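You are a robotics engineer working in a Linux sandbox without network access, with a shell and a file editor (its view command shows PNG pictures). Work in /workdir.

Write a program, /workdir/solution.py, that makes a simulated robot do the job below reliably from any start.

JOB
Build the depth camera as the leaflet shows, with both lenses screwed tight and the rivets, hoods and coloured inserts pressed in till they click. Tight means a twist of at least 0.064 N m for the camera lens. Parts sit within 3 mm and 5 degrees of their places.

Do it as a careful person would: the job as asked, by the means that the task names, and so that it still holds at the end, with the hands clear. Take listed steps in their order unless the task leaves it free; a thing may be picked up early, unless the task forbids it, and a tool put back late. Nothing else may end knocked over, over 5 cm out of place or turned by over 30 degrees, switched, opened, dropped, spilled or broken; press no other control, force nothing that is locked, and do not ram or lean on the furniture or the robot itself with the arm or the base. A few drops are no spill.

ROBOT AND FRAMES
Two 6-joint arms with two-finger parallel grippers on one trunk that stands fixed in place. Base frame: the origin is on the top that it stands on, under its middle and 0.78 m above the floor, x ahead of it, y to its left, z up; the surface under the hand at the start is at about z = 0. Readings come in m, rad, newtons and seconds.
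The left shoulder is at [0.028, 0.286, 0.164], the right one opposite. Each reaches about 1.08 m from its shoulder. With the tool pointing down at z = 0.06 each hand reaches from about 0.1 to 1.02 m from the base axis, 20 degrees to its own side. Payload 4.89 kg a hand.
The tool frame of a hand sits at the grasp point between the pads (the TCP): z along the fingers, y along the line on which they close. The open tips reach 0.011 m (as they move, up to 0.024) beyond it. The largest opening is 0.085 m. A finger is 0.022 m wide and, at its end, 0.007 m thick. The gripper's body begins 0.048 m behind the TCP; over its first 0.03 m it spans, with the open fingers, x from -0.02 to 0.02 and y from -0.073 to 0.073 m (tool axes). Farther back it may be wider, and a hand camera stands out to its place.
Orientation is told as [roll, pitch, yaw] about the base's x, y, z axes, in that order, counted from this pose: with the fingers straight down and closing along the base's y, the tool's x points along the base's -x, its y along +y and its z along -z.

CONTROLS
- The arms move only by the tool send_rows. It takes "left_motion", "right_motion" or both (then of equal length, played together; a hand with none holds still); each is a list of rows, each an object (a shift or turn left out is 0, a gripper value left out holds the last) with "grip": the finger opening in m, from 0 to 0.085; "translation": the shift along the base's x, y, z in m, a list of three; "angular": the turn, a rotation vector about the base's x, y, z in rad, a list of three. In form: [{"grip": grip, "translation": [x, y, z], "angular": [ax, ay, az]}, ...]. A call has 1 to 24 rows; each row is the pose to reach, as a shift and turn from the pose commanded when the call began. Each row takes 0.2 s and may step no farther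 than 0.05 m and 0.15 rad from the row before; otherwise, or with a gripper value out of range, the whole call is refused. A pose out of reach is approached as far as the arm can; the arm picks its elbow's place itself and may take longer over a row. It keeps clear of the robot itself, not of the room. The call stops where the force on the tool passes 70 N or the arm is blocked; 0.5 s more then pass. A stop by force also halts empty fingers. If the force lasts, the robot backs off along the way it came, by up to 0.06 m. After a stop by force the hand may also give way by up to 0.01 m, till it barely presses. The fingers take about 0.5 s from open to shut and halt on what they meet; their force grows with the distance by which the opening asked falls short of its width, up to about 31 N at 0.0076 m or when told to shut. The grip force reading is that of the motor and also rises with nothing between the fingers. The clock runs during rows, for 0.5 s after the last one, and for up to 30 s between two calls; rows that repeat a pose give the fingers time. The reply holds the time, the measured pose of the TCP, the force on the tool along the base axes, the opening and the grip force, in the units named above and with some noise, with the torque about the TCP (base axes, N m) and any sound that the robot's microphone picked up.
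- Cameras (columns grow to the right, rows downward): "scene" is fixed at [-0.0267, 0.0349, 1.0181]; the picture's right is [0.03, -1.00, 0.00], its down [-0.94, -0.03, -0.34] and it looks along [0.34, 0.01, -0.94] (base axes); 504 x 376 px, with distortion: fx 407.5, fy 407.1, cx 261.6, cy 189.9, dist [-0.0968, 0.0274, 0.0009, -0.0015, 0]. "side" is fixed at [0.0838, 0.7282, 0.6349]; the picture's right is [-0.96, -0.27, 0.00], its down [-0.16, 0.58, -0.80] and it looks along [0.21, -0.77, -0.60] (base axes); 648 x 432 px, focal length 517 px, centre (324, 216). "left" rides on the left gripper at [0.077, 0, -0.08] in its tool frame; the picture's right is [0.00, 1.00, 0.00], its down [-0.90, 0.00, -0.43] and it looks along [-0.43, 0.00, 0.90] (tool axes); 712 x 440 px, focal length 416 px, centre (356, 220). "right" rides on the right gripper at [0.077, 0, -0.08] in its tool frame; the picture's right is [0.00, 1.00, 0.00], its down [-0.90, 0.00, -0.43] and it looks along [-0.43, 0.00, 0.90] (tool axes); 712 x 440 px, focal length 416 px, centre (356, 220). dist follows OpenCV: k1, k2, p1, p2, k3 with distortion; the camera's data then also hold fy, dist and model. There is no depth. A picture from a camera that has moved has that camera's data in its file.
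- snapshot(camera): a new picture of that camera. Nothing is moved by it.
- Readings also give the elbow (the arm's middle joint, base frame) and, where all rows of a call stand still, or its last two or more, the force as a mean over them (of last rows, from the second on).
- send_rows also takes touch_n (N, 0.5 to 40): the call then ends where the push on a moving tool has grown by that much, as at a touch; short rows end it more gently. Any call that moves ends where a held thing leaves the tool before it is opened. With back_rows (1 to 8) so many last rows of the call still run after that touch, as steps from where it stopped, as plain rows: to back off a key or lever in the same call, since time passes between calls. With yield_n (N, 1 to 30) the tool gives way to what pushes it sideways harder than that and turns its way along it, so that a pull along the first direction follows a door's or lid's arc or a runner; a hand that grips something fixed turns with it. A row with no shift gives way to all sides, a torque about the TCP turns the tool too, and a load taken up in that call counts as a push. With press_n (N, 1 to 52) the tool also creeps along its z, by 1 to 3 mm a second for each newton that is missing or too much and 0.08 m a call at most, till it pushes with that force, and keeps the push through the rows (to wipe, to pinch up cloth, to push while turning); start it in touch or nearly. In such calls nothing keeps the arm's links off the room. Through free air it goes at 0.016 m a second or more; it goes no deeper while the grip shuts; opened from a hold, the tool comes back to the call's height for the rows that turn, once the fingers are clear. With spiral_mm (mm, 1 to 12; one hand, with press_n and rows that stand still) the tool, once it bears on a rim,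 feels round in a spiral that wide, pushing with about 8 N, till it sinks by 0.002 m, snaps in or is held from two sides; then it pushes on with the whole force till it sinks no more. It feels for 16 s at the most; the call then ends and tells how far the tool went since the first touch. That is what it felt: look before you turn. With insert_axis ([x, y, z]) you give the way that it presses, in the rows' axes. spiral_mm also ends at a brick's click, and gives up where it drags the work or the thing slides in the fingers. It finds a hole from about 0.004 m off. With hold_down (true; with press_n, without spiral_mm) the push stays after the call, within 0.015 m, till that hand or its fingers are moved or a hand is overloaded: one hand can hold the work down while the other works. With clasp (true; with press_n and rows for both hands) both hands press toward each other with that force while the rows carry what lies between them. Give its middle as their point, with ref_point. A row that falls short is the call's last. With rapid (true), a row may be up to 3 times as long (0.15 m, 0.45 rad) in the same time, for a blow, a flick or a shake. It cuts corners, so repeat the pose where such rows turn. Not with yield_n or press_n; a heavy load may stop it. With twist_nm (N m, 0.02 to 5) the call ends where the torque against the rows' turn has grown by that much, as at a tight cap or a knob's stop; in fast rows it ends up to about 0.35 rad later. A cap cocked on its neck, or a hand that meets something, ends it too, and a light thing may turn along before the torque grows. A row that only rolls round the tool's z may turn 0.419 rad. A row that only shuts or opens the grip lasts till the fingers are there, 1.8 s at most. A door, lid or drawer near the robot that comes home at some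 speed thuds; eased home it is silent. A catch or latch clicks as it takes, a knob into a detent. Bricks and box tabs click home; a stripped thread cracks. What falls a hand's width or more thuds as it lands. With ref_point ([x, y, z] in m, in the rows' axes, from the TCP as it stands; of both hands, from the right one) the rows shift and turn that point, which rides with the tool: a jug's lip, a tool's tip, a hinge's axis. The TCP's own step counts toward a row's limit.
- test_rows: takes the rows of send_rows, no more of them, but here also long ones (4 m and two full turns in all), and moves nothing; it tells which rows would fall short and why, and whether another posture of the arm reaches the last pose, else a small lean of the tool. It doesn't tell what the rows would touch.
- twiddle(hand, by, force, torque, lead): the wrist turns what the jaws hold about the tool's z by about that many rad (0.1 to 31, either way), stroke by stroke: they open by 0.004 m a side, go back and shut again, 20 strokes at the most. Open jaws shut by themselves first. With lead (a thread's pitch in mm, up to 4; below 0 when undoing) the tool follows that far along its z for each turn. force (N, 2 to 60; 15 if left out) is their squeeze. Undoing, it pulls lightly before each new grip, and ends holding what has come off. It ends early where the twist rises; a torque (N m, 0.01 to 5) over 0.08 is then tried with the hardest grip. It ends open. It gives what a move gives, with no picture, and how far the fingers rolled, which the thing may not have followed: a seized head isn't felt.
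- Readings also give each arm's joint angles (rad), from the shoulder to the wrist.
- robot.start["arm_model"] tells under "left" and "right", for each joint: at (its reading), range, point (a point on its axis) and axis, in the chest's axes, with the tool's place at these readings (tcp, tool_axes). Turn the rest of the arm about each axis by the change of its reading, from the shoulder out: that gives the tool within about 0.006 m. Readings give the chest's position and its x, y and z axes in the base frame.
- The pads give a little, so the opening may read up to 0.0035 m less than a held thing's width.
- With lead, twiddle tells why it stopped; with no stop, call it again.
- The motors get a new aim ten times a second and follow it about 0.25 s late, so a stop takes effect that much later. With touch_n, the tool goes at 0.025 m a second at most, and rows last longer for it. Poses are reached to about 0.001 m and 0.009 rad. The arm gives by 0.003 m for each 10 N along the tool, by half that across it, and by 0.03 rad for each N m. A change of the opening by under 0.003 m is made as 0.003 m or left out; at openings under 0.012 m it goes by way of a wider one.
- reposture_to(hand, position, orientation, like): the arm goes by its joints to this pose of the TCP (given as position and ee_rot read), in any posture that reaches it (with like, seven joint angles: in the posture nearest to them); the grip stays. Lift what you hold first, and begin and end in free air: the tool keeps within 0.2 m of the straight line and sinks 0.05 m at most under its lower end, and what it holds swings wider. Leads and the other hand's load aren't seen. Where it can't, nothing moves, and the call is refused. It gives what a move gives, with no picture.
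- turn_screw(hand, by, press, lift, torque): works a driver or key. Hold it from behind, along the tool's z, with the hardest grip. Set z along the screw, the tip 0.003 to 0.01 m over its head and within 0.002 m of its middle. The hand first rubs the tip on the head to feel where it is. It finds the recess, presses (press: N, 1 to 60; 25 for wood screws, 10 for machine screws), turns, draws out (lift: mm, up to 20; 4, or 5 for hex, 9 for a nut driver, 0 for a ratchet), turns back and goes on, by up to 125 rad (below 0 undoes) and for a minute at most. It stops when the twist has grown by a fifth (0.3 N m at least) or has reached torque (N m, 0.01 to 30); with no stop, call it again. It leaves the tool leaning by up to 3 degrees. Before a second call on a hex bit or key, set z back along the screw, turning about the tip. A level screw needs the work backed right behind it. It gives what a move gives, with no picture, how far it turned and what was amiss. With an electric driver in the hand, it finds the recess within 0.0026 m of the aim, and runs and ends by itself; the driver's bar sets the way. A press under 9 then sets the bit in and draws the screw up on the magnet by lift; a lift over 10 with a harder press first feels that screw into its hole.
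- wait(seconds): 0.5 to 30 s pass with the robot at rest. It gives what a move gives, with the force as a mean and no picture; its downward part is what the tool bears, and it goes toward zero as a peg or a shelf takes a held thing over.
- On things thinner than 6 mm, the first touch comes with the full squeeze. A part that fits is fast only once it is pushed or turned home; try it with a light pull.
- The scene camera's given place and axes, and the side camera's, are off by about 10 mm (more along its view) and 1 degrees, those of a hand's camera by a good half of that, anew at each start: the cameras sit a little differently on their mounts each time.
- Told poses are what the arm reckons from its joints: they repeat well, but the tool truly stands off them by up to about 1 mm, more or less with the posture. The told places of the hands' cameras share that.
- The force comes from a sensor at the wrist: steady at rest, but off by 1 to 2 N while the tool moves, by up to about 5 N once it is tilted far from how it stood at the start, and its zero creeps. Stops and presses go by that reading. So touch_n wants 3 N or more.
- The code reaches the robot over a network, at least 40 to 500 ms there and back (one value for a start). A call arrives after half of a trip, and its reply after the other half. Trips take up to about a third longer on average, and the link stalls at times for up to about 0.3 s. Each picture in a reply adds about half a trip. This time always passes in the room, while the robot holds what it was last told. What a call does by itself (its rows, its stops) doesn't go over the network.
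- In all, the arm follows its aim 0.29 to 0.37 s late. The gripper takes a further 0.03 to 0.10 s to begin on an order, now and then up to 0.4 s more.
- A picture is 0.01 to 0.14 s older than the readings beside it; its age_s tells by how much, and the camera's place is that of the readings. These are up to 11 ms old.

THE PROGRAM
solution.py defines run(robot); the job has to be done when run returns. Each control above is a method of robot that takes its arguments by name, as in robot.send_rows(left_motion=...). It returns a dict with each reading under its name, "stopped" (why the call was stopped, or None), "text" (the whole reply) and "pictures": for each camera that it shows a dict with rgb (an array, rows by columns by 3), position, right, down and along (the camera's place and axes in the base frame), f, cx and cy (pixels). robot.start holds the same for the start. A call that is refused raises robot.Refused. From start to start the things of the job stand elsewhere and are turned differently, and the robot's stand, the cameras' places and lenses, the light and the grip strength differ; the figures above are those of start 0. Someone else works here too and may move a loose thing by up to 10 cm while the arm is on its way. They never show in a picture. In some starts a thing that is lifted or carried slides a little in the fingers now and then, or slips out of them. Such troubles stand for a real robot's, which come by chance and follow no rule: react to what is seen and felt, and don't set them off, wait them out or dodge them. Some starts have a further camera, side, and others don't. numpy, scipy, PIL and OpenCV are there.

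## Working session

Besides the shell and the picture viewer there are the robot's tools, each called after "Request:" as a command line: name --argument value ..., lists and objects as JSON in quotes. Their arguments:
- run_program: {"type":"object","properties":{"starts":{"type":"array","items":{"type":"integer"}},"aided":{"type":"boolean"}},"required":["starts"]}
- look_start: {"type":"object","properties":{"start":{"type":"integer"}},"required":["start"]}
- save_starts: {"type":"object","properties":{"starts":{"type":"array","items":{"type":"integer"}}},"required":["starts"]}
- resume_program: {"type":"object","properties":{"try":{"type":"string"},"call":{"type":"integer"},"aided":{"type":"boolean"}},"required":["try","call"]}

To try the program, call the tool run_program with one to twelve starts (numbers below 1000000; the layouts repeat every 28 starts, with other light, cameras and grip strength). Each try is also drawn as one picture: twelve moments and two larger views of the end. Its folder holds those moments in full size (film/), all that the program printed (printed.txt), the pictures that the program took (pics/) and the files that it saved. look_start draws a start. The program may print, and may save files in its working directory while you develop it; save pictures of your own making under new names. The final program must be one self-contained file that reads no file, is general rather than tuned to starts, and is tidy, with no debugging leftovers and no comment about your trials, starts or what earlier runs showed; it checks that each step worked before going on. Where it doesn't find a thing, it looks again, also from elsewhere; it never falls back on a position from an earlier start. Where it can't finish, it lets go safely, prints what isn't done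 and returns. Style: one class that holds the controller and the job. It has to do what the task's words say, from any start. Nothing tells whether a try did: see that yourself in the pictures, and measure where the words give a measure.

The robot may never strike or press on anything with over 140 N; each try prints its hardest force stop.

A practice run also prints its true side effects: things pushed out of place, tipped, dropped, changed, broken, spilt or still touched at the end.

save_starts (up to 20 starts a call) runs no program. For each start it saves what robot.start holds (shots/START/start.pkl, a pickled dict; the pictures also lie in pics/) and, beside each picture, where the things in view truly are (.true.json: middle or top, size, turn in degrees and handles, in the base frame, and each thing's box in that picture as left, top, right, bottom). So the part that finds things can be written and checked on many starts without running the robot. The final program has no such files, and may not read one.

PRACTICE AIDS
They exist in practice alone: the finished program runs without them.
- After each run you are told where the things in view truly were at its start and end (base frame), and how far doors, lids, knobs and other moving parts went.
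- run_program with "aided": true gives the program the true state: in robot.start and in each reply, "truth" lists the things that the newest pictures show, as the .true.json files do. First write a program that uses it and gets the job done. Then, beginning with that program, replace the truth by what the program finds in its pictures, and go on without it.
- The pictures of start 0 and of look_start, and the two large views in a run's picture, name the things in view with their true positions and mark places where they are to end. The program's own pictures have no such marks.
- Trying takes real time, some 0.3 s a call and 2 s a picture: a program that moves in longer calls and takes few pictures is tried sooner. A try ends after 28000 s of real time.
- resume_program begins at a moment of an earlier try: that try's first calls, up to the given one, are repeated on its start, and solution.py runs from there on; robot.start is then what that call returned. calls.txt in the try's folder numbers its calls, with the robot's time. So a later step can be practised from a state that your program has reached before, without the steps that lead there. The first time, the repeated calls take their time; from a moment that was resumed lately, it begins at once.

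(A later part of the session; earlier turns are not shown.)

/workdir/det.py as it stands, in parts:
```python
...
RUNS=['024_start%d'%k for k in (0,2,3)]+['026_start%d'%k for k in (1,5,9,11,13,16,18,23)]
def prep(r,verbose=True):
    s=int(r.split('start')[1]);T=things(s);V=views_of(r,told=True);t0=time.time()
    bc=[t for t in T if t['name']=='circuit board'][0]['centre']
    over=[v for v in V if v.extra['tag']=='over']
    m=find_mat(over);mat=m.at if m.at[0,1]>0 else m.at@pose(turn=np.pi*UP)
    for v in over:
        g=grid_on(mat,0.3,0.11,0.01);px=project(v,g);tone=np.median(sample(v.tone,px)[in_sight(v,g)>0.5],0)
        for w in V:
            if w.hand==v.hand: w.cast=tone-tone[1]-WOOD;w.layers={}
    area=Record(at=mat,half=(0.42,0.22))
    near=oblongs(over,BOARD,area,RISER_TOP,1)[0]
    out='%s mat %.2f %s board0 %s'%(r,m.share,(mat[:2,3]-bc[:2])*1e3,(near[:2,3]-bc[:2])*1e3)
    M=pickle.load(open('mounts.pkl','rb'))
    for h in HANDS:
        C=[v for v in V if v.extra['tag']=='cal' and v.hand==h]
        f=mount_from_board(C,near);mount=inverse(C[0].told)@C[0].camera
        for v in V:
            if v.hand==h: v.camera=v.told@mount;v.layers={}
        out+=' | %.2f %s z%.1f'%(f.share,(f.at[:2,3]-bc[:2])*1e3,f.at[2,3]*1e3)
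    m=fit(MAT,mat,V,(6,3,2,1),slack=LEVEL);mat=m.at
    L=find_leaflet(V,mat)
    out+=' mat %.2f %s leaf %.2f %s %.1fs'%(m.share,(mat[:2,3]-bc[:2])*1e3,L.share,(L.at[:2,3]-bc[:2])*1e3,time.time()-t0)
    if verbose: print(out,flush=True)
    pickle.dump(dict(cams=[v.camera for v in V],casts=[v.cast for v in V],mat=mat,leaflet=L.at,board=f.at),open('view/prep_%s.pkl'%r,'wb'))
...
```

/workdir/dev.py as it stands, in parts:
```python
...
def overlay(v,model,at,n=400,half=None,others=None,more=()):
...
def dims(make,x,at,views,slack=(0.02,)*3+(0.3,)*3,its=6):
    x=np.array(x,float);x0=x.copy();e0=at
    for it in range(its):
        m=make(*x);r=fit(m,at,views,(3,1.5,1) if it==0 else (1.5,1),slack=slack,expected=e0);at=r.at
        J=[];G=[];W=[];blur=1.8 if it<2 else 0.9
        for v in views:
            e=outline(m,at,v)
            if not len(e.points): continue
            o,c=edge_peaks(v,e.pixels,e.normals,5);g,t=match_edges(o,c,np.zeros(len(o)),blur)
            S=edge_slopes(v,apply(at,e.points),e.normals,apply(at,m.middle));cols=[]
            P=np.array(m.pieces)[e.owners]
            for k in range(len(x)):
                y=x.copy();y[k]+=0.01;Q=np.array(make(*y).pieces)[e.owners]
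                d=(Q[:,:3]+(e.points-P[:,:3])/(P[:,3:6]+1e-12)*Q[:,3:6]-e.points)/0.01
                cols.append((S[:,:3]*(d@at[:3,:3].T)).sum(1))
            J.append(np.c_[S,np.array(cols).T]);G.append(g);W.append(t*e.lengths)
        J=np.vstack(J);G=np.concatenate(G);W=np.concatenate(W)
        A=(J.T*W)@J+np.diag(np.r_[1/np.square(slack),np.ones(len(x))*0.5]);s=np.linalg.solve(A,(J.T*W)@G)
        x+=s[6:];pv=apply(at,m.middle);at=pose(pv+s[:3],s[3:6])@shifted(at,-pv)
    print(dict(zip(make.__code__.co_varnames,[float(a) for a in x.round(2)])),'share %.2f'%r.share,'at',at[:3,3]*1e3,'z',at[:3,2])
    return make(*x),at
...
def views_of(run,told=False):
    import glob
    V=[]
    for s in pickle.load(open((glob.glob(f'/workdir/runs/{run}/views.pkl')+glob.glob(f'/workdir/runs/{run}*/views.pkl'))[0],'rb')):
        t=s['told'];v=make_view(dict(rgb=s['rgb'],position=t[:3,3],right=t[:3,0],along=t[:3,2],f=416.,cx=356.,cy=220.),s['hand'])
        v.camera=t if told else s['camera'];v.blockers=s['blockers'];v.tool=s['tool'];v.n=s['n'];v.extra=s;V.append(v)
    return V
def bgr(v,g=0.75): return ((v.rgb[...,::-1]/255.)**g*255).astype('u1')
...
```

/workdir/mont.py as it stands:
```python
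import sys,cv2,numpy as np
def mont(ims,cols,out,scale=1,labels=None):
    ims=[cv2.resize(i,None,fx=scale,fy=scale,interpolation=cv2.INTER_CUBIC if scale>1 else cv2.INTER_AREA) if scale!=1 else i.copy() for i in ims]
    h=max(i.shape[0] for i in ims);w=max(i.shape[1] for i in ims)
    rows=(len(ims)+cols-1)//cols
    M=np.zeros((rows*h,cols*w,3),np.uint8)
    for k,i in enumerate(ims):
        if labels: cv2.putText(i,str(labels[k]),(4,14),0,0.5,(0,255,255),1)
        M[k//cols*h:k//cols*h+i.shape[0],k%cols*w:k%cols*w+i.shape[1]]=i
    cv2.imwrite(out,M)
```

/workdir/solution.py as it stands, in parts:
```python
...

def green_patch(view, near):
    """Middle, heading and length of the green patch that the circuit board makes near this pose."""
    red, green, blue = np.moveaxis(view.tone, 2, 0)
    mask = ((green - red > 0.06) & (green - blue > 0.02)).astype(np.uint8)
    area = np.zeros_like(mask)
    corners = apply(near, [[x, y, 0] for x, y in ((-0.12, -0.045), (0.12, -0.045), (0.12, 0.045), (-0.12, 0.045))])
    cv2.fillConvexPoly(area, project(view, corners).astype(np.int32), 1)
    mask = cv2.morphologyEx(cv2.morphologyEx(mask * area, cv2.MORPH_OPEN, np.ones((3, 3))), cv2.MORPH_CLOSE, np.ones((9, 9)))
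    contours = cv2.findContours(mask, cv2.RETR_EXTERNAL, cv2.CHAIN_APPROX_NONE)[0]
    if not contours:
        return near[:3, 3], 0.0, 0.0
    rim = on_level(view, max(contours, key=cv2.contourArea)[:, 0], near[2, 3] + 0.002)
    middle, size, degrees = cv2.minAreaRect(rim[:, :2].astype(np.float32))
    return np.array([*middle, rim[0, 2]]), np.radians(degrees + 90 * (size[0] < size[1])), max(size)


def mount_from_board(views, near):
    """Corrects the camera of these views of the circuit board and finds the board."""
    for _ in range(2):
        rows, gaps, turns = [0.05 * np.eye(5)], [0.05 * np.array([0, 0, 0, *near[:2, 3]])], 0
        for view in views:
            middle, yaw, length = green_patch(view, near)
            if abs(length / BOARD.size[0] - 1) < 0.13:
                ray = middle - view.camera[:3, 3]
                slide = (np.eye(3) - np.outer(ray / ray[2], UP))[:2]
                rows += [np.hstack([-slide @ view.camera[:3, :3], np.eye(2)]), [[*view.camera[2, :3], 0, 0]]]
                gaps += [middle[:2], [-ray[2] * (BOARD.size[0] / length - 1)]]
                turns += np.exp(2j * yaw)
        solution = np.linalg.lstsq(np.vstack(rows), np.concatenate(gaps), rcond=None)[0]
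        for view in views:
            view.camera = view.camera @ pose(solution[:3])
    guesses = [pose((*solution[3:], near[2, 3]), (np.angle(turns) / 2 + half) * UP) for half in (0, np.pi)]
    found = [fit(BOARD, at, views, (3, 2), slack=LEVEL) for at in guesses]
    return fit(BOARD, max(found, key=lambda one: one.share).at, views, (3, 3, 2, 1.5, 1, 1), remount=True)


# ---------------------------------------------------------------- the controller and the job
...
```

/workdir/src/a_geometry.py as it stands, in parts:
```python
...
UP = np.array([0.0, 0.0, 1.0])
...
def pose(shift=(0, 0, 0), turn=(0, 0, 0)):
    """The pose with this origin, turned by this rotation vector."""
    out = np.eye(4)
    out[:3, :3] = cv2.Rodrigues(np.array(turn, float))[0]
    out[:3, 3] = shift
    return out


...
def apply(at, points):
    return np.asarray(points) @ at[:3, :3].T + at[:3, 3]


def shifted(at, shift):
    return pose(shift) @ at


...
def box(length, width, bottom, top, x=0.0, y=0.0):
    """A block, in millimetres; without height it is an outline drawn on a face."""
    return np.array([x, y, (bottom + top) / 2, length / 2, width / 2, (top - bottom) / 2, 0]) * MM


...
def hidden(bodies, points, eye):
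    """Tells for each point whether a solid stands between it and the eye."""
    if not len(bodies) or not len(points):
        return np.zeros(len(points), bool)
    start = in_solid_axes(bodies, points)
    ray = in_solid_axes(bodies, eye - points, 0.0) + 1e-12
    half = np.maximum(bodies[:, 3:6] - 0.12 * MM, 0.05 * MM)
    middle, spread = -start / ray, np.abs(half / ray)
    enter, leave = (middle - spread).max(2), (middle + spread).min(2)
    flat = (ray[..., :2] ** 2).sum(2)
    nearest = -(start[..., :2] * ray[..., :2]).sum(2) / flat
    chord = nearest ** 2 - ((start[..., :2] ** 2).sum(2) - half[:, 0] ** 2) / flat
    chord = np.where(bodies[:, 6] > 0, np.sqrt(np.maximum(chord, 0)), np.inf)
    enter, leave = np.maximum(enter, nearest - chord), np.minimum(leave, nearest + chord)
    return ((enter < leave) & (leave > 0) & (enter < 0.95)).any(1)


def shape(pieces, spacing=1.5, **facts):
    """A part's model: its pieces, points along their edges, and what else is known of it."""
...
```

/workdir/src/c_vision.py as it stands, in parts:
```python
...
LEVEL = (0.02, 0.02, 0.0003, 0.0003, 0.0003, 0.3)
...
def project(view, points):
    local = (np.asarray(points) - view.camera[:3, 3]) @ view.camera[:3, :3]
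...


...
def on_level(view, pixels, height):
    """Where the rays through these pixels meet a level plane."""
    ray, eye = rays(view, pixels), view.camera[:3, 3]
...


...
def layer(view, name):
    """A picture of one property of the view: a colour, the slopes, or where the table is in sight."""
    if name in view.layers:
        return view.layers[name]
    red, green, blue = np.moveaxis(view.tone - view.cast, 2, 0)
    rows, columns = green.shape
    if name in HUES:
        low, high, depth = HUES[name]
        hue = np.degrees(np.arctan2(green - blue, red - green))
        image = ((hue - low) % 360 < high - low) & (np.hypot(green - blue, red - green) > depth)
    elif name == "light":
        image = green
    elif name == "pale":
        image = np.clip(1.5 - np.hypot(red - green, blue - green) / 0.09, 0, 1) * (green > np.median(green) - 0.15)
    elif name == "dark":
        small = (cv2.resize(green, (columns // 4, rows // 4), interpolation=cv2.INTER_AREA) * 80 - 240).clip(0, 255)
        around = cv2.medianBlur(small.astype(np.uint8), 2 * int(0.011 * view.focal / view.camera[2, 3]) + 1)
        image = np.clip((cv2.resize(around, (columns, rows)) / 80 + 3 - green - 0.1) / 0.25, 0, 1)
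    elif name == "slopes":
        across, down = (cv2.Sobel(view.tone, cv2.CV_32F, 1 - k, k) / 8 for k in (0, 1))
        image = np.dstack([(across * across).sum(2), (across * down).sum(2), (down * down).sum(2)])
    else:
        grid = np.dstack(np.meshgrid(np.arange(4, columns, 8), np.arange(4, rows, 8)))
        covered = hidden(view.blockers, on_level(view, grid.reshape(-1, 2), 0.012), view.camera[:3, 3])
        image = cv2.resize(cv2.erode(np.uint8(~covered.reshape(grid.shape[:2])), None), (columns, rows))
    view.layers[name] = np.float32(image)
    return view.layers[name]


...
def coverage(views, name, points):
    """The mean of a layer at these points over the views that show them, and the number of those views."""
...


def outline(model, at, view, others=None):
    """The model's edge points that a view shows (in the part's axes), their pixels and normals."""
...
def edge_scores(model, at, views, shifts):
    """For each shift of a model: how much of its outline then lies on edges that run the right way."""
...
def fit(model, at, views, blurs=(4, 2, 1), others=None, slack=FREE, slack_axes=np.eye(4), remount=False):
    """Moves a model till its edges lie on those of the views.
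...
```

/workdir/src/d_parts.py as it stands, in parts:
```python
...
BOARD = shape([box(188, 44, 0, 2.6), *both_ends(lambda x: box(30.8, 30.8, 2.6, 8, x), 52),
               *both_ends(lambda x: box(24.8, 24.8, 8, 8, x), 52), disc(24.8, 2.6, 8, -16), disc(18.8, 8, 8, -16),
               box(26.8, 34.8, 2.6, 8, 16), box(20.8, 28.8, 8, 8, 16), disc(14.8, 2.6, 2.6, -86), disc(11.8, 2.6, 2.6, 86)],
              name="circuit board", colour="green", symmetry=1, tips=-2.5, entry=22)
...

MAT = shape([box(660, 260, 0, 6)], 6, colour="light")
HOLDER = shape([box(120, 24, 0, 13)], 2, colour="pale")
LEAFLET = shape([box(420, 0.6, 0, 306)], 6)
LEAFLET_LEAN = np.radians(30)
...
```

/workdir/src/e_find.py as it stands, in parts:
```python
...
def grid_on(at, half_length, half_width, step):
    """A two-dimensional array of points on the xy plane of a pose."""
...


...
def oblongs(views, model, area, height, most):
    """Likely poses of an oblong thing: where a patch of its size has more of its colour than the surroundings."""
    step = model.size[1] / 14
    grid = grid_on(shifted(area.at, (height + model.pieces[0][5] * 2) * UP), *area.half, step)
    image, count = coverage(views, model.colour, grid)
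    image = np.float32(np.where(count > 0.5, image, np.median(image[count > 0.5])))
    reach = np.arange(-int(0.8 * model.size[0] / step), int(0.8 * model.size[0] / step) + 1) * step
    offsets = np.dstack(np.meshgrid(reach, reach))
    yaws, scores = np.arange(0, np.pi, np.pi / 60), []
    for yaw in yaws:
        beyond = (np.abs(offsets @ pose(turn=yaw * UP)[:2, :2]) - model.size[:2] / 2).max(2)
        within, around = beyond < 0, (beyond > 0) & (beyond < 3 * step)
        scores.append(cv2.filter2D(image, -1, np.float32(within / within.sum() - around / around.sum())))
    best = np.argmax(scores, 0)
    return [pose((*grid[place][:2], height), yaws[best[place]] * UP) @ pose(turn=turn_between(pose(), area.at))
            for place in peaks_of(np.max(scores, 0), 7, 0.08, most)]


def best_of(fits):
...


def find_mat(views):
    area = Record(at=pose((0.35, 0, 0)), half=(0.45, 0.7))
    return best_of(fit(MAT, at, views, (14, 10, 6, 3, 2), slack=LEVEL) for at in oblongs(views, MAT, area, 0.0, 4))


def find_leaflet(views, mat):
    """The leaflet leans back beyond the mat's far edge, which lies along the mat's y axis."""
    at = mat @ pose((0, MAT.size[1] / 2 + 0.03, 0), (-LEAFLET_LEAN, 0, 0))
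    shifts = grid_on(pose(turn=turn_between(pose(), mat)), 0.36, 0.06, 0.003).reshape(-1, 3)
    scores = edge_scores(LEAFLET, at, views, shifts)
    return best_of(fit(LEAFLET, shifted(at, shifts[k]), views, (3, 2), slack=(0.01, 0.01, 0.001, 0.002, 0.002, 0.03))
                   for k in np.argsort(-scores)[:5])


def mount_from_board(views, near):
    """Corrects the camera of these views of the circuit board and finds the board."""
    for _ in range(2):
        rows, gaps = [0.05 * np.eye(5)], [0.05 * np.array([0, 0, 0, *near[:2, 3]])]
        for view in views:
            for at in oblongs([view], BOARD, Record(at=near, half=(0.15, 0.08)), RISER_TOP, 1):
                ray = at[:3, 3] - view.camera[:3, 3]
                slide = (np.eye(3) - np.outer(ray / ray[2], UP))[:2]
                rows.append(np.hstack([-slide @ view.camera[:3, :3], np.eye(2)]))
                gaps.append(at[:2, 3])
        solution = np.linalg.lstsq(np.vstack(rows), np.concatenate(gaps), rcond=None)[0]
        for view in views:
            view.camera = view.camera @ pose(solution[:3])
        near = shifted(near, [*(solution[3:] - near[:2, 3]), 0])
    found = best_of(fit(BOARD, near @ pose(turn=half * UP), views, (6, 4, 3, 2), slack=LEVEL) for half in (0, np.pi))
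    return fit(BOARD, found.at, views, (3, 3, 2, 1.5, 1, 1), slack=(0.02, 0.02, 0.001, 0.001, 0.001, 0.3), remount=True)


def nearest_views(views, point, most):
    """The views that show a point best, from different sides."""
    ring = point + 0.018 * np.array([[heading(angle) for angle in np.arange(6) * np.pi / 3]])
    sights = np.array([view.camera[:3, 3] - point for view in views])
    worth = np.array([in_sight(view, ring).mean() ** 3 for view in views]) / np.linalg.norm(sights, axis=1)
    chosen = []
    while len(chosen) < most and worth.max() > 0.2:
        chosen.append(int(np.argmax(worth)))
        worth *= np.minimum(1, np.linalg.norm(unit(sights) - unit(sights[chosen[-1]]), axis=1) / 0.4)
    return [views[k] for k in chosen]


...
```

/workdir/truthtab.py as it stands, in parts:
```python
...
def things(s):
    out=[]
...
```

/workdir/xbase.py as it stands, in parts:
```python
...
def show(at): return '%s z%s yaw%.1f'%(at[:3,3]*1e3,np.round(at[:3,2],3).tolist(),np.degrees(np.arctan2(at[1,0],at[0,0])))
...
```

View /workdir/view/a.png

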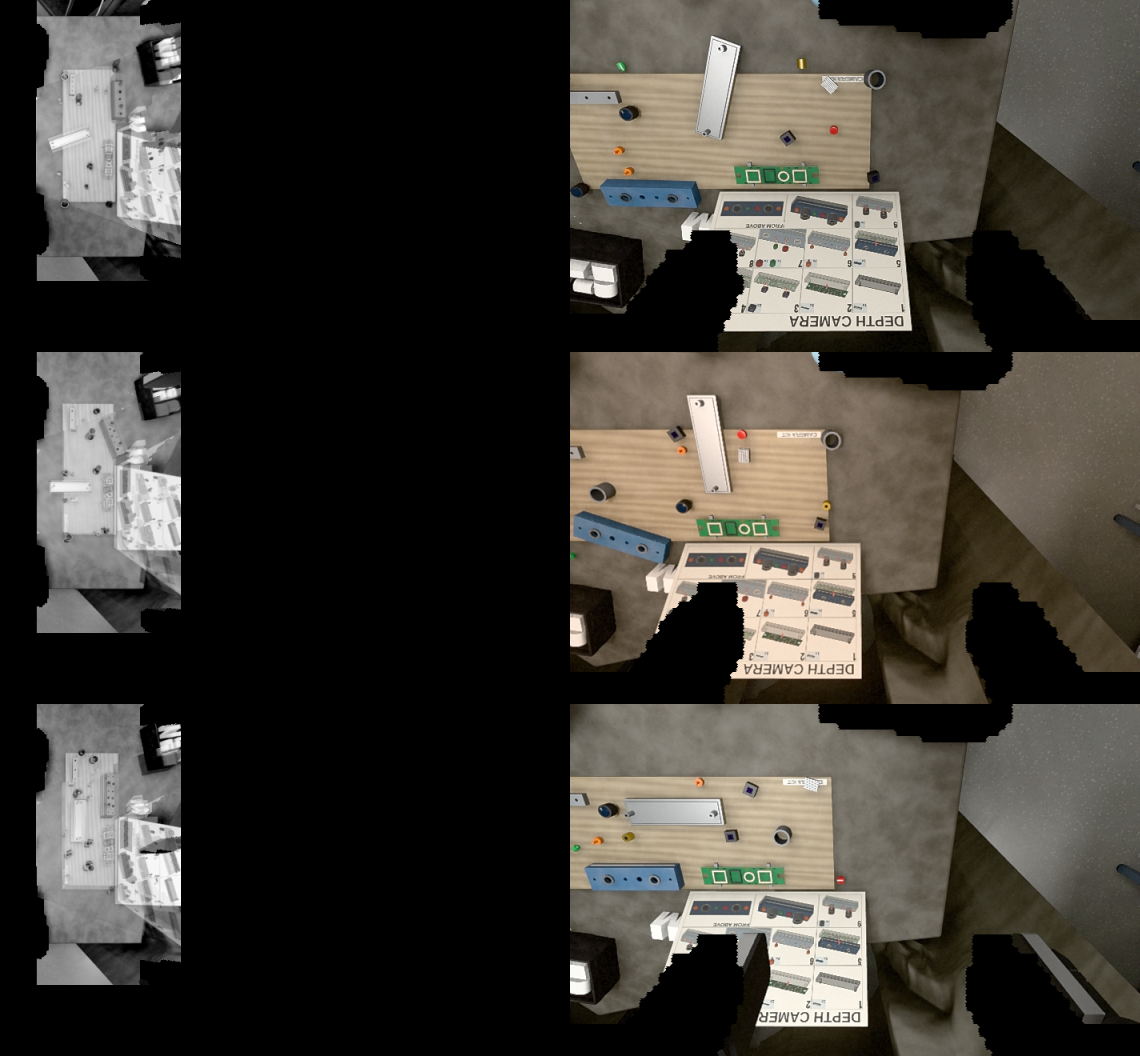

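```bash
cd /workdir && python - <<'E'
p='src/c_vision.py';s=open(p).read()
s=s.replace('''    elif name == "light":
        image = green
''','''    elif name == "wood":
        warmth = cv2.blur(red - blue, (5, 5))
        image = np.clip((warmth - np.median(warmth) - 0.02) / 0.07, 0, 1) * (green > np.median(green))
''')
open(p,'w').write(s)
p='src/d_parts.py';s=open(p).read()
s=s.replace('colour="light"','colour="wood"')
open(p,'w').write(s)
p='src/e_find.py';s=open(p).read()
s=s.replace("np.float32(within / within.sum() - around / around.sum())))","np.float32(within / within.sum() - around / around.sum()),\n                                   borderType=cv2.BORDER_CONSTANT))")
s=s.replace("    image = np.float32(np.where(count > 0.5, image, np.median(image[count > 0.5])))\n","    image = np.float32(image * np.minimum(count, 1))\n")
s=s.replace("step = model.size[1] / 14","step = min(model.size[1] / 14, 0.01)")
open(p,'w').write(s)
E
cat > t.py <<'E'
exec(open('det.py').read().split("if __name__")[0])
ims=[]
for r in RUNS:
    V=views_of(r,told=True);over=[v for v in V if v.extra['tag']=='over']
    area=Record(at=pose((0.35, 0, 0)), half=(0.45, 0.7))
    g=grid_on(area.at,*area.half,0.004);im,c=coverage(over,'wood',g)
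    ims.append(cv2.cvtColor(np.clip(im*255,0,255).astype('u1'),cv2.COLOR_GRAY2BGR))
    print(r,[round(float(fit(MAT, at, over, (14, 10, 6, 3, 2), slack=LEVEL).share),2) for at in oblongs(over,MAT,area,0.,4)])
mont(ims,6,'view/a.png',1)
E
python t.py
```

```text
024_start0 [0.5, 0.28, 0.21, 0.11]
024_start2 [0.34, 0.27, 0.13, 0.13]
024_start3 [0.46, 0.31, 0.3, 0.32]
026_start1 [0.5, 0.24, 0.16, 0.28]
026_start5 [0.44, 0.25, 0.22, 0.19]
026_start9 [0.42, 0.36, 0.4, 0.33]
026_start11 [0.31, 0.21, 0.18, 0.2]
026_start13 [0.49, 0.17, 0.21, 0.36]
026_start16 [0.29, 0.25, 0.15, 0.14]
026_start18 [0.36, 0.34, 0.25, 0.26]
026_start23 [0.45, 0.31, 0.35, 0.18]
```

View /workdir/view/a.png

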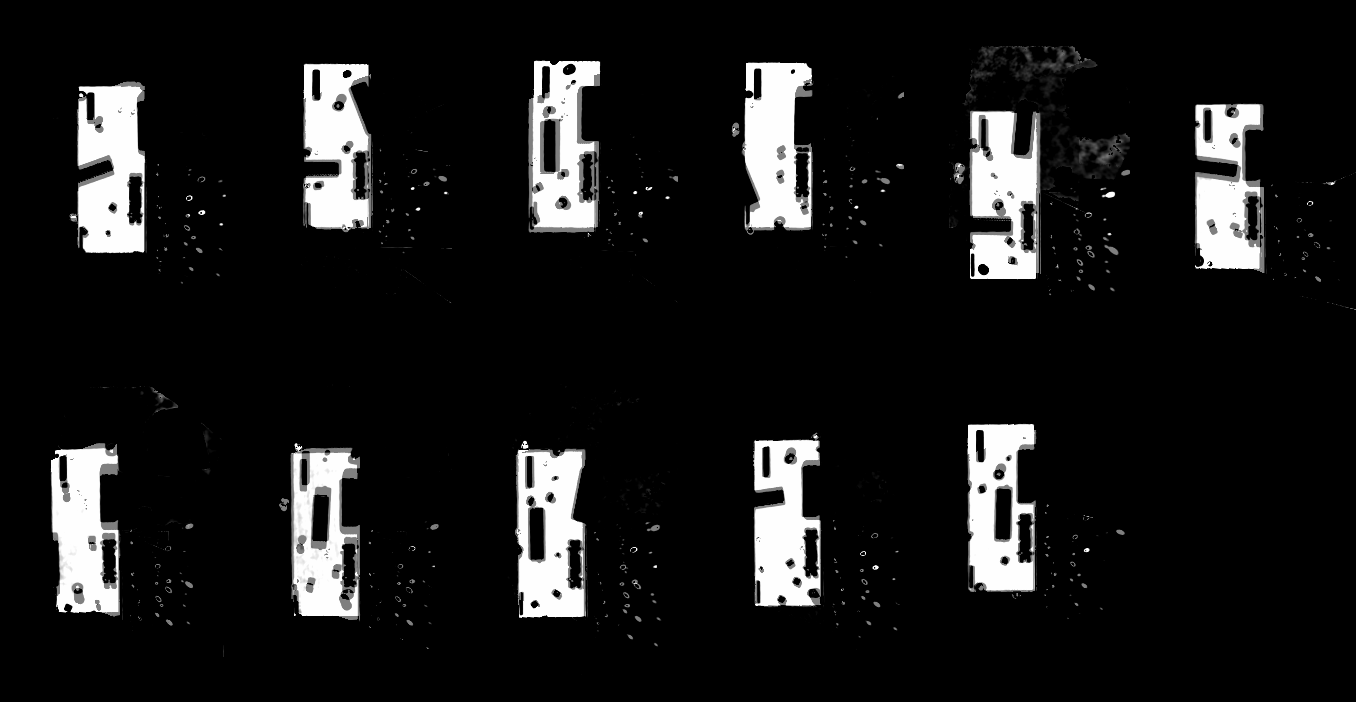

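```bash
cd /workdir && python - <<'E'
p='src/e_find.py';s=open(p).read()
a=s.index('def find_mat');b=s.index('def find_leaflet')
s=s[:a]+'''def find_mat(views):
    """The mat, with its y axis pointing away from the robot."""
    for at in oblongs(views, MAT, Record(at=pose((0.35, 0, 0)), half=(0.45, 0.7)), 0.0, 1):
        return fit(MAT, at if at[0, 1] > 0 else at @ pose(turn=np.pi * UP), views, (14, 10, 6), slack=LEVEL).at
    return None


'''+s[b:]
a=s.index('def mount_from_board');b=s.index('def nearest_views')
s=s[:a]+'''def green_patch(view, near):
    """Middle, heading and length of the green patch that the circuit board makes near this pose."""
    area = np.zeros(view.rgb.shape[:2], np.uint8)
    corners = apply(near, [[x, y, 0] for x, y in ((-0.12, -0.045), (0.12, -0.045), (0.12, 0.045), (-0.12, 0.045))])
    cv2.fillConvexPoly(area, project(view, corners).astype(np.int32), 1)
    mask = cv2.morphologyEx(np.uint8(layer(view, "green")) * area, cv2.MORPH_OPEN, np.ones((3, 3)))
    contours = cv2.findContours(cv2.morphologyEx(mask, cv2.MORPH_CLOSE, np.ones((9, 9))),
                                cv2.RETR_EXTERNAL, cv2.CHAIN_APPROX_NONE)[0]
    if not contours:
        return near[:3, 3], 0.0, 0.0
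    rim = on_level(view, max(contours, key=cv2.contourArea)[:, 0], near[2, 3] + 0.002)
    middle, size, degrees = cv2.minAreaRect(rim[:, :2].astype(np.float32))
    return np.array([*middle, rim[0, 2]]), np.radians(degrees + 90 * (size[0] < size[1])), max(size)


def mount_from_board(views, near):
    """Corrects the camera of these views of the circuit board and finds the board."""
    for _ in range(2):
        rows, gaps, turns = [0.05 * np.eye(5)], [0.05 * np.array([0, 0, 0, *near[:2, 3]])], 0
        for view in views:
            middle, yaw, length = green_patch(view, near)
            if abs(length / BOARD.size[0] - 1) < 0.13:
                ray = middle - view.camera[:3, 3]
                slide = (np.eye(3) - np.outer(ray / ray[2], UP))[:2]
                rows += [np.hstack([-slide @ view.camera[:3, :3], np.eye(2)]), [[*view.camera[2, :3], 0, 0]]]
                gaps += [middle[:2], [-ray[2] * (BOARD.size[0] / length - 1)]]
                turns += np.exp(2j * yaw)
        solution = np.linalg.lstsq(np.vstack(rows), np.concatenate(gaps), rcond=None)[0]
        for view in views:
            view.camera = view.camera @ pose(solution[:3])
    guesses = [pose((*solution[3:], near[2, 3]), (np.angle(turns) / 2 + half) * UP) for half in (0, np.pi)]
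    found = best_of(fit(BOARD, at, views, (5, 3, 2), slack=LEVEL) for at in guesses)
    return fit(BOARD, found.at, views, (3, 3, 2, 1.5, 1, 1), slack=(0.02, 0.02, 0.001, 0.001, 0.001, 0.3), remount=True)


'''+s[b:]
open(p,'w').write(s)
p='det.py';s=open(p).read()
s=s.replace("m=find_mat(over);mat=m.at if m.at[0,1]>0 else m.at@pose(turn=np.pi*UP)","mat=find_mat(over)").replace("'%s mat %.2f %s board0 %s'%(r,m.share,","'%s mat %s board0 %s'%(r,")
open(p,'w').write(s)
E
export OMP_NUM_THREADS=1; (python det.py 0 > view/o0.txt 2>&1 & python det.py 1 > view/o1.txt 2>&1; wait); cat view/o0.txt view/o1.txt
```

```text
024_start0 mat [ -90.07 -127.34] board0 [-1.11 -9.78] | 0.83 [0.06 0.29] z14.4 | 0.82 [-0.17 -0.44] z14.0 mat 0.60 [ -90.24 -119.75] leaf 0.61 [48.52 68.96] 4.8s
024_start3 mat [ -81.48 -114.02] board0 [-7.52 14.55] | 0.84 [-0.77 -0.28] z14.2 | 0.80 [1.4  0.62] z13.4 mat 0.61 [ -89.24 -119.63] leaf 0.60 [46.89 73.74] 4.3s
026_start5 mat [ -82.8  -121.56] board0 [ 2.48 -0.43] | 0.83 [ 0.96 -0.16] z13.9 | 0.78 [-0.72 -0.48] z13.5 mat 0.53 [ -88.7 -119.8] leaf 0.59 [47.16 72.51] 4.5s
026_start11 mat [ -82.32 -118.08] board0 [ 2.5  -4.19] | 0.82 [0.12 0.67] z13.8 | 0.85 [-0.79 -0.04] z13.6 mat 0.31 [ -83.25 -119.42] leaf 0.72 [50.81 89.99] 4.9s
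026_start16 mat [ -87.13 -121.13] board0 [-0.4  -1.03] | 0.82 [ 0.31 -0.66] z14.1 | 0.81 [0.22 0.34] z14.0 mat 0.64 [ -89.99 -121.19] leaf 0.68 [46.87 72.35] 6.4s
026_start23 mat [ -93.24 -125.64] board0 [ -7.3 -11.3] | 0.82 [-0.74 -0.11] z14.4 | 0.81 [0.33 0.1 ] z12.4 mat 0.66 [ -90.08 -120.35] leaf 0.73 [46.35 72.61] 6.1s
024_start2 mat [ -88.84 -119.51] board0 [-6.46 -1.68] | 0.82 [-0.36 -0.69] z15.1 | 0.00 [-0.51 -1.11] z13.9 mat 0.56 [ -90.39 -120.43] leaf 0.68 [46.73 71.52] 4.1s
026_start1 mat [ -81.95 -122.21] board0 [ 6.07 -3.94] | 0.78 [-0.09  0.42] z13.4 | 0.79 [-0.6  -0.32] z13.4 mat 0.45 [ -88.52 -120.07] leaf 0.70 [46.13 72.16] 4.6s
026_start9 mat [ -88.74 -105.26] board0 [-3.18 12.52] | 0.81 [-0.68  0.18] z14.1 | 0.83 [0.32 0.54] z13.1 mat 0.60 [ -90.04 -120.21] leaf 0.68 [46.37 72.8 ] 4.8s
026_start13 mat [ -85.5 -121.6] board0 [0.28 5.49] | 0.84 [-1.68 -0.26] z13.7 | 0.84 [ 0.8  -0.13] z13.9 mat 0.47 [ -90.07 -121.  ] leaf 0.53 [45.82 71.76] 5.6s
026_start18 mat [ -89.23 -115.7 ] board0 [-2.49  1.21] | 0.84 [0.99 0.97] z13.7 | 0.82 [ 0.47 -0.41] z14.5 mat 0.60 [ -90.45 -118.6 ] leaf 0.67 [53.05 72.97] 5.4s
```

```bash
cd /workdir && python - <<'E'
p='src/a_geometry.py';s=open(p).read()
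s=s.replace("return ((enter < leave) & (leave > 0) & (enter < 0.95)).any(1)","return ((enter < leave) & (leave > 0) & (leave < 0.97)).any(1)")
open(p,'w').write(s)
p='src/e_find.py';s=open(p).read()
a=s.index('def find_leaflet');b=s.index('def green_patch')
s=s[:a]+'''def search(model, at, views, shifts, yaws=(0,), slack=LEVEL):
    """The best fit of a model that starts from one of these shifts and turns about the vertical."""
    guesses = []
    for yaw in yaws:
        turned = pose(at[:3, 3], yaw * UP) @ shifted(at, -at[:3, 3])
        scores = edge_scores(model, turned, views, shifts)
        guesses += [(scores[k], shifted(turned, shifts[k])) for k in np.argsort(-scores)[:5]]
    guesses.sort(key=lambda guess: -guess[0])
    return best_of(fit(model, at, views, (3, 2, 1), slack=slack) for _, at in guesses[:5])


def find_leaflet(views, mat):
    """The leaflet leans back beyond the mat's far edge."""
    at = mat @ pose((0, MAT.size[1] / 2 + 0.03, 0), (-LEAFLET_LEAN, 0, 0))
    shifts = grid_on(mat, 0.36, 0.06, 0.003).reshape(-1, 3) - mat[:3, 3]
    return search(LEAFLET, at, views, shifts, slack=(0.01, 0.01, 0.001, 0.002, 0.002, 0.03))


'''+s[b:]
open(p,'w').write(s)
p='det.py';s=open(p).read()
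s=s.replace("m=fit(MAT,mat,V,(6,3,2,1),slack=LEVEL)","m=search(MAT,mat,V,grid_on(pose(),0.02,0.02,0.002).reshape(-1,3),np.linspace(-0.05,0.05,11))")
s=s.replace("    if verbose:","    out+=' yaw %.1f'%np.degrees(np.arctan2(mat[1,0],mat[0,0]))+str([(np.array(t['centre'])-bc)*1e3 for t in T if 'leaflet' in t['name']])\n    if verbose:")
open(p,'w').write(s)
E
export OMP_NUM_THREADS=1; (python det.py 0 > view/o0.txt 2>&1 & python det.py 1 > view/o1.txt 2>&1; wait); cat view/o0.txt view/o1.txt | cut -d' ' -f1,8-
```

```text
024_start0 -9.78] | 0.83 [0.06 0.29] z14.4 | 0.82 [-0.17 -0.44] z14.0 mat 0.60 [ -90.24 -119.75] leaf 0.66 [48.44 69.33] 11.9s yaw -90.1[]
024_start3 14.55] | 0.84 [-0.77 -0.28] z14.2 | 0.80 [1.4  0.62] z13.4 mat 0.61 [ -89.23 -119.62] leaf 0.62 [46.95 73.82] 10.9s yaw -89.8[array([143.,  73., 115.])]
026_start5 [ 2.48 -0.43] | 0.83 [ 0.96 -0.16] z13.9 | 0.78 [-0.72 -0.48] z13.5 mat 0.69 [ -89.49 -119.73] leaf 0.64 [47.42 72.27] 9.2s yaw -90.1[]
026_start11 2.5  -4.19] | 0.82 [0.12 0.67] z13.8 | 0.85 [-0.79 -0.04] z13.6 mat 0.59 [ -91.32 -119.23] leaf 0.77 [50.72 90.08] 10.0s yaw -90.3[]
026_start16  -1.03] | 0.82 [ 0.31 -0.66] z14.1 | 0.81 [0.22 0.34] z14.0 mat 0.64 [ -89.99 -121.19] leaf 0.72 [46.8  72.14] 9.3s yaw -90.0[array([143.,  73., 115.])]
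026_start23 -7.3 -11.3] | 0.82 [-0.74 -0.11] z14.4 | 0.81 [0.33 0.1 ] z12.4 mat 0.66 [ -90.08 -120.35] leaf 0.76 [46.48 72.79] 8.5s yaw -89.9[]
024_start2 -1.68] | 0.82 [-0.36 -0.69] z15.1 | 0.80 [0.24 0.5 ] z14.2 mat 0.59 [ -90.13 -120.04] leaf 0.79 [46.57 72.53] 11.5s yaw -90.0[]
026_start1 6.07 -3.94] | 0.78 [-0.09  0.42] z13.4 | 0.79 [-0.6  -0.32] z13.4 mat 0.66 [ -90.66 -119.93] leaf 0.74 [46.05 72.07] 10.1s yaw -90.1[array([143.,  73., 115.])]
026_start9 12.52] | 0.81 [-0.68  0.18] z14.1 | 0.83 [0.32 0.54] z13.1 mat 0.60 [ -90.04 -120.21] leaf 0.72 [46.42 72.82] 7.9s yaw -89.9[]
026_start13 5.49] | 0.84 [-1.68 -0.26] z13.7 | 0.84 [ 0.8  -0.13] z13.9 mat 0.50 [ -91.09 -120.77] leaf 0.64 [45.05 72.24] 10.2s yaw -89.9[array([143.,  73., 115.])]
026_start18 [-2.49  1.21] | 0.84 [0.99 0.97] z13.7 | 0.82 [ 0.47 -0.41] z14.5 mat 0.61 [ -90.45 -118.6 ] leaf 0.71 [52.99 73.27] 9.8s yaw -90.5[]
```

```bash
cd /workdir && cat >> det.py <<'E'
def load(r):
    V=views_of(r,told=True);P=pickle.load(open('view/prep_%s.pkl'%r,'rb'))
    for v,c,k in zip(V,P['cams'],P['casts']): v.camera=c;v.cast=k
    return V,P
def draw(v,items,others=None):
    im=bgr(v).copy()
    for m,at in items:
        for p in outline(m,at,v,others).pixels: cv2.circle(im,tuple((p*8).astype(int)),8,(255,0,255),-1,cv2.LINE_AA,3)
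    return im
E
cat > t.py <<'E'
__name__='x';exec(open('det.py').read())
ims=[]
for r in ('026_start18','026_start11'):
    V,P=load(r);k=np.argsort([-len(outline(LEAFLET,P['leaflet'],v).points) for v in V])
    ims+=[draw(V[j],[(LEAFLET,P['leaflet']),(MAT,P['mat'])]) for j in (k[0],k[2])]
    f=fit(LEAFLET,P['leaflet'],V,(6,4,3,2,1));print(show(f.at),f.share,P['board'][:3,3])
mont(ims,2,'view/a.png',1)
for s in range(28):
    T=things(s);bc=[t for t in T if t['name']=='circuit board'][0]['centre']
    for t in T:
        if 'leaflet' in t['name']: print(s,(np.array(t['centre'])-bc)*1e3,t['size'],t['yaw'],end=';')
E
python t.py
```

```text
[479.01 174.19   5.64] z[0.456, -0.004, 0.89] yaw-89.9 0.7424535943888418 [0.43 0.1  0.01]
[378.77 225.05   4.7 ] z[0.472, -0.003, 0.882] yaw-89.9 0.8072190149200453 [0.33 0.13 0.01]
1 [143.  73. 115.] [0.42, 0.193, 0.265] -90.0;3 [143.  73. 115.] [0.42, 0.193, 0.265] -90.0;4 [143.  73. 115.] [0.42, 0.193, 0.265] -90.0;6 [143.  73. 115.] [0.42, 0.193, 0.265] -90.0;8 [143.  73. 115.] [0.42, 0.193, 0.265] -90.0;10 [143.  73. 115.] [0.42, 0.193, 0.265] -90.0;12 [169.  92. 115.] [0.42, 0.193, 0.265] -90.0;13 [143.  73. 115.] [0.42, 0.193, 0.265] -90.0;14 [143.  73. 115.] [0.42, 0.193, 0.265] -90.0;15 [143.  73. 115.] [0.42, 0.193, 0.265] -90.0;16 [143.  73. 115.] [0.42, 0.193, 0.265] -90.0;19 [143.  73. 115.] [0.42, 0.193, 0.265] -90.0;21 [143.  73. 115.] [0.42, 0.193, 0.265] -90.0;22 [143.  73. 115.] [0.42, 0.193, 0.265] -90.0;25 [143.  73. 115.] [0.42, 0.193, 0.265] -90.0;27 [143.  73. 115.] [0.42, 0.193, 0.265] -90.0;
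```

View /workdir/view/a.png

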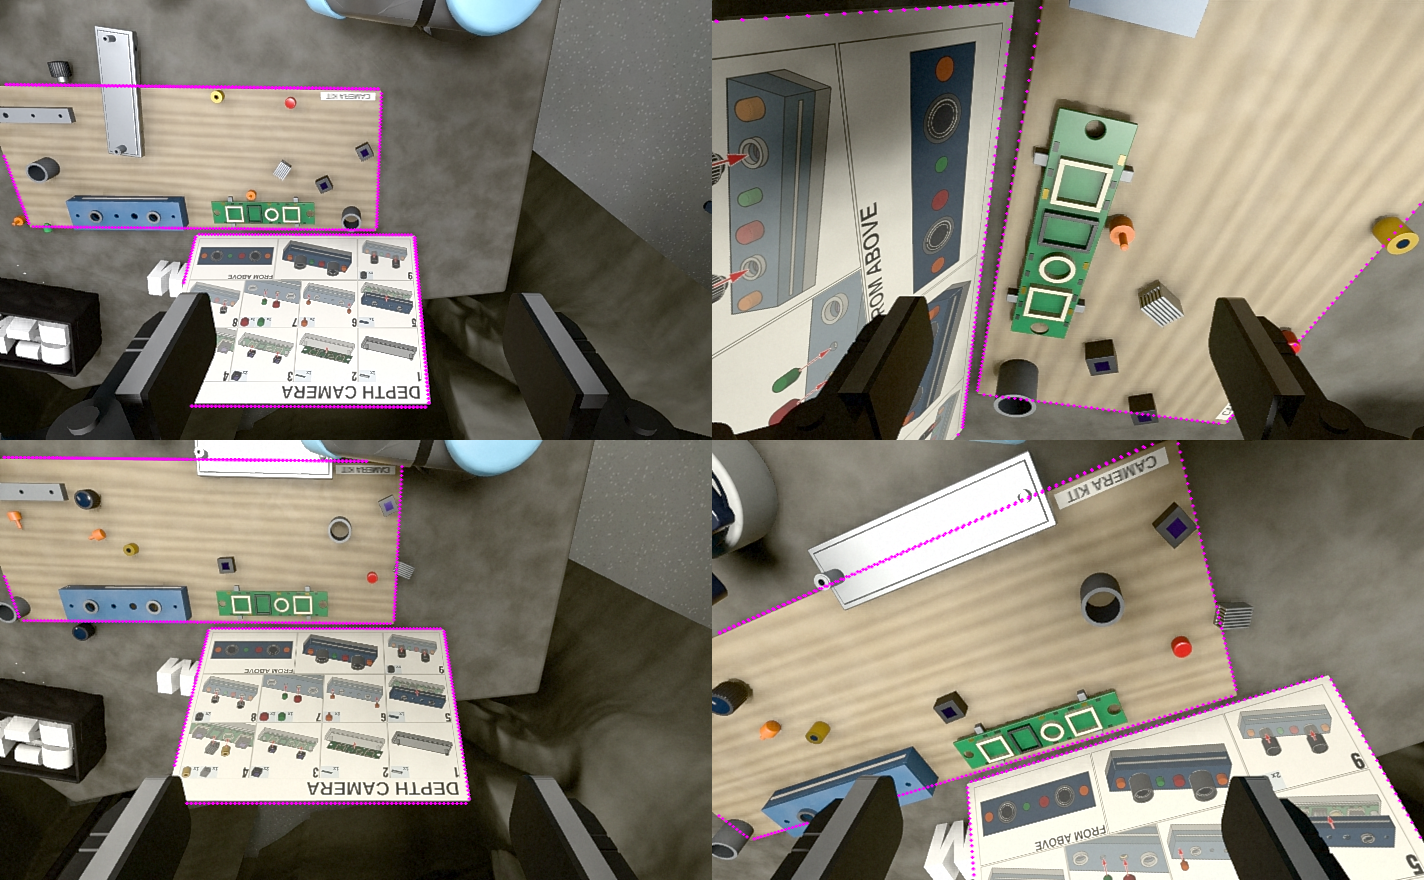

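```bash
cd /workdir && cat > t.py <<'E'
__name__='x';exec(open('det.py').read())
for r in RUNS[::2]+['026_start18']:
    V,P=load(r)
    m,at=dims(lambda w,h: shape([box(w,0.6,0,h)],6),[420,300],fit(LEAFLET,P['leaflet'],V,(6,4,3,2,1)).at,V);print((at[:2,3]-P['board'][:2,3])*1e3,np.degrees(np.arcsin(at[0,2])))
V,P=load('026_start18');v=[v for v in V if v.extra['tag']=='cal']
RIS=shape([box(10,60,-8,0,x) for x in(-57,57)])
mont([overlay(w,BOARD,P['board'],600,more=[(RIS,P['board'])]) for w in v[:3]],3,'view/a.png')
E
python t.py
```

```text
Traceback (most recent call last):
  File "/workdir/t.py", line 4, in <module>
    m,at=dims(lambda w,h: shape([box(w,0.6,0,h)],6),[420,300],fit(LEAFLET,P['leaflet'],V,(6,4,3,2,1)).at,V);print((at[:2,3]-P['board'][:2,3])*1e3,np.degrees(np.arcsin(at[0,2])))
         ~~~~^^^^^^^^^^^^^^^^^^^^^^^^^^^^^^^^^^^^^^^^^^^^^^^^^^^^^^^^^^^^^^^^^^^^^^^^^^^^^^^^^^^^^^^^^^^^^^
  File "<string>", line 23, in dims
TypeError: fit() got an unexpected keyword argument 'expected'
```

```bash
cd /workdir && sed -i 's/,slack=slack,expected=e0)/,slack=slack)/' dev.py && python t.py
```

```text
{'w': 423.17, 'h': 299.55} share 0.81 at [480.43 171.24   5.03] z [ 0.51 -0.    0.86]
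[48.59 69.68] 30.41650755313005
{'w': 420.64, 'h': 301.64} share 0.74 at [477.47  75.84   6.33] z [0.5  0.   0.86]
[44.07 73.22] 30.272252604085264
{'w': 421.54, 'h': 302.3} share 0.78 at [429.5  274.8    4.72] z [ 0.5  -0.    0.87]
[48.22 73.28] 30.008395881323768
{'w': 420.73, 'h': 302.48} share 0.86 at [378.74 225.3    4.91] z [ 0.5  -0.    0.87]
[51.53 90.35] 29.89319737636315
{'w': 418.96, 'h': 303.49} share 0.86 at [428.73 224.11   5.28] z [ 0.48 -0.    0.87]
[46.51 71.77] 28.955469305765284
{'w': 420.31, 'h': 303.07} share 0.84 at [428.38 124.87   4.41] z [ 0.5  -0.    0.87]
[46.05 72.77] 29.726030938181957
{'w': 421.47, 'h': 301.41} share 0.82 at [478.93 175.8    5.7 ] z [ 0.52 -0.    0.85]
[52.46 74.2 ] 31.251166628072728
```

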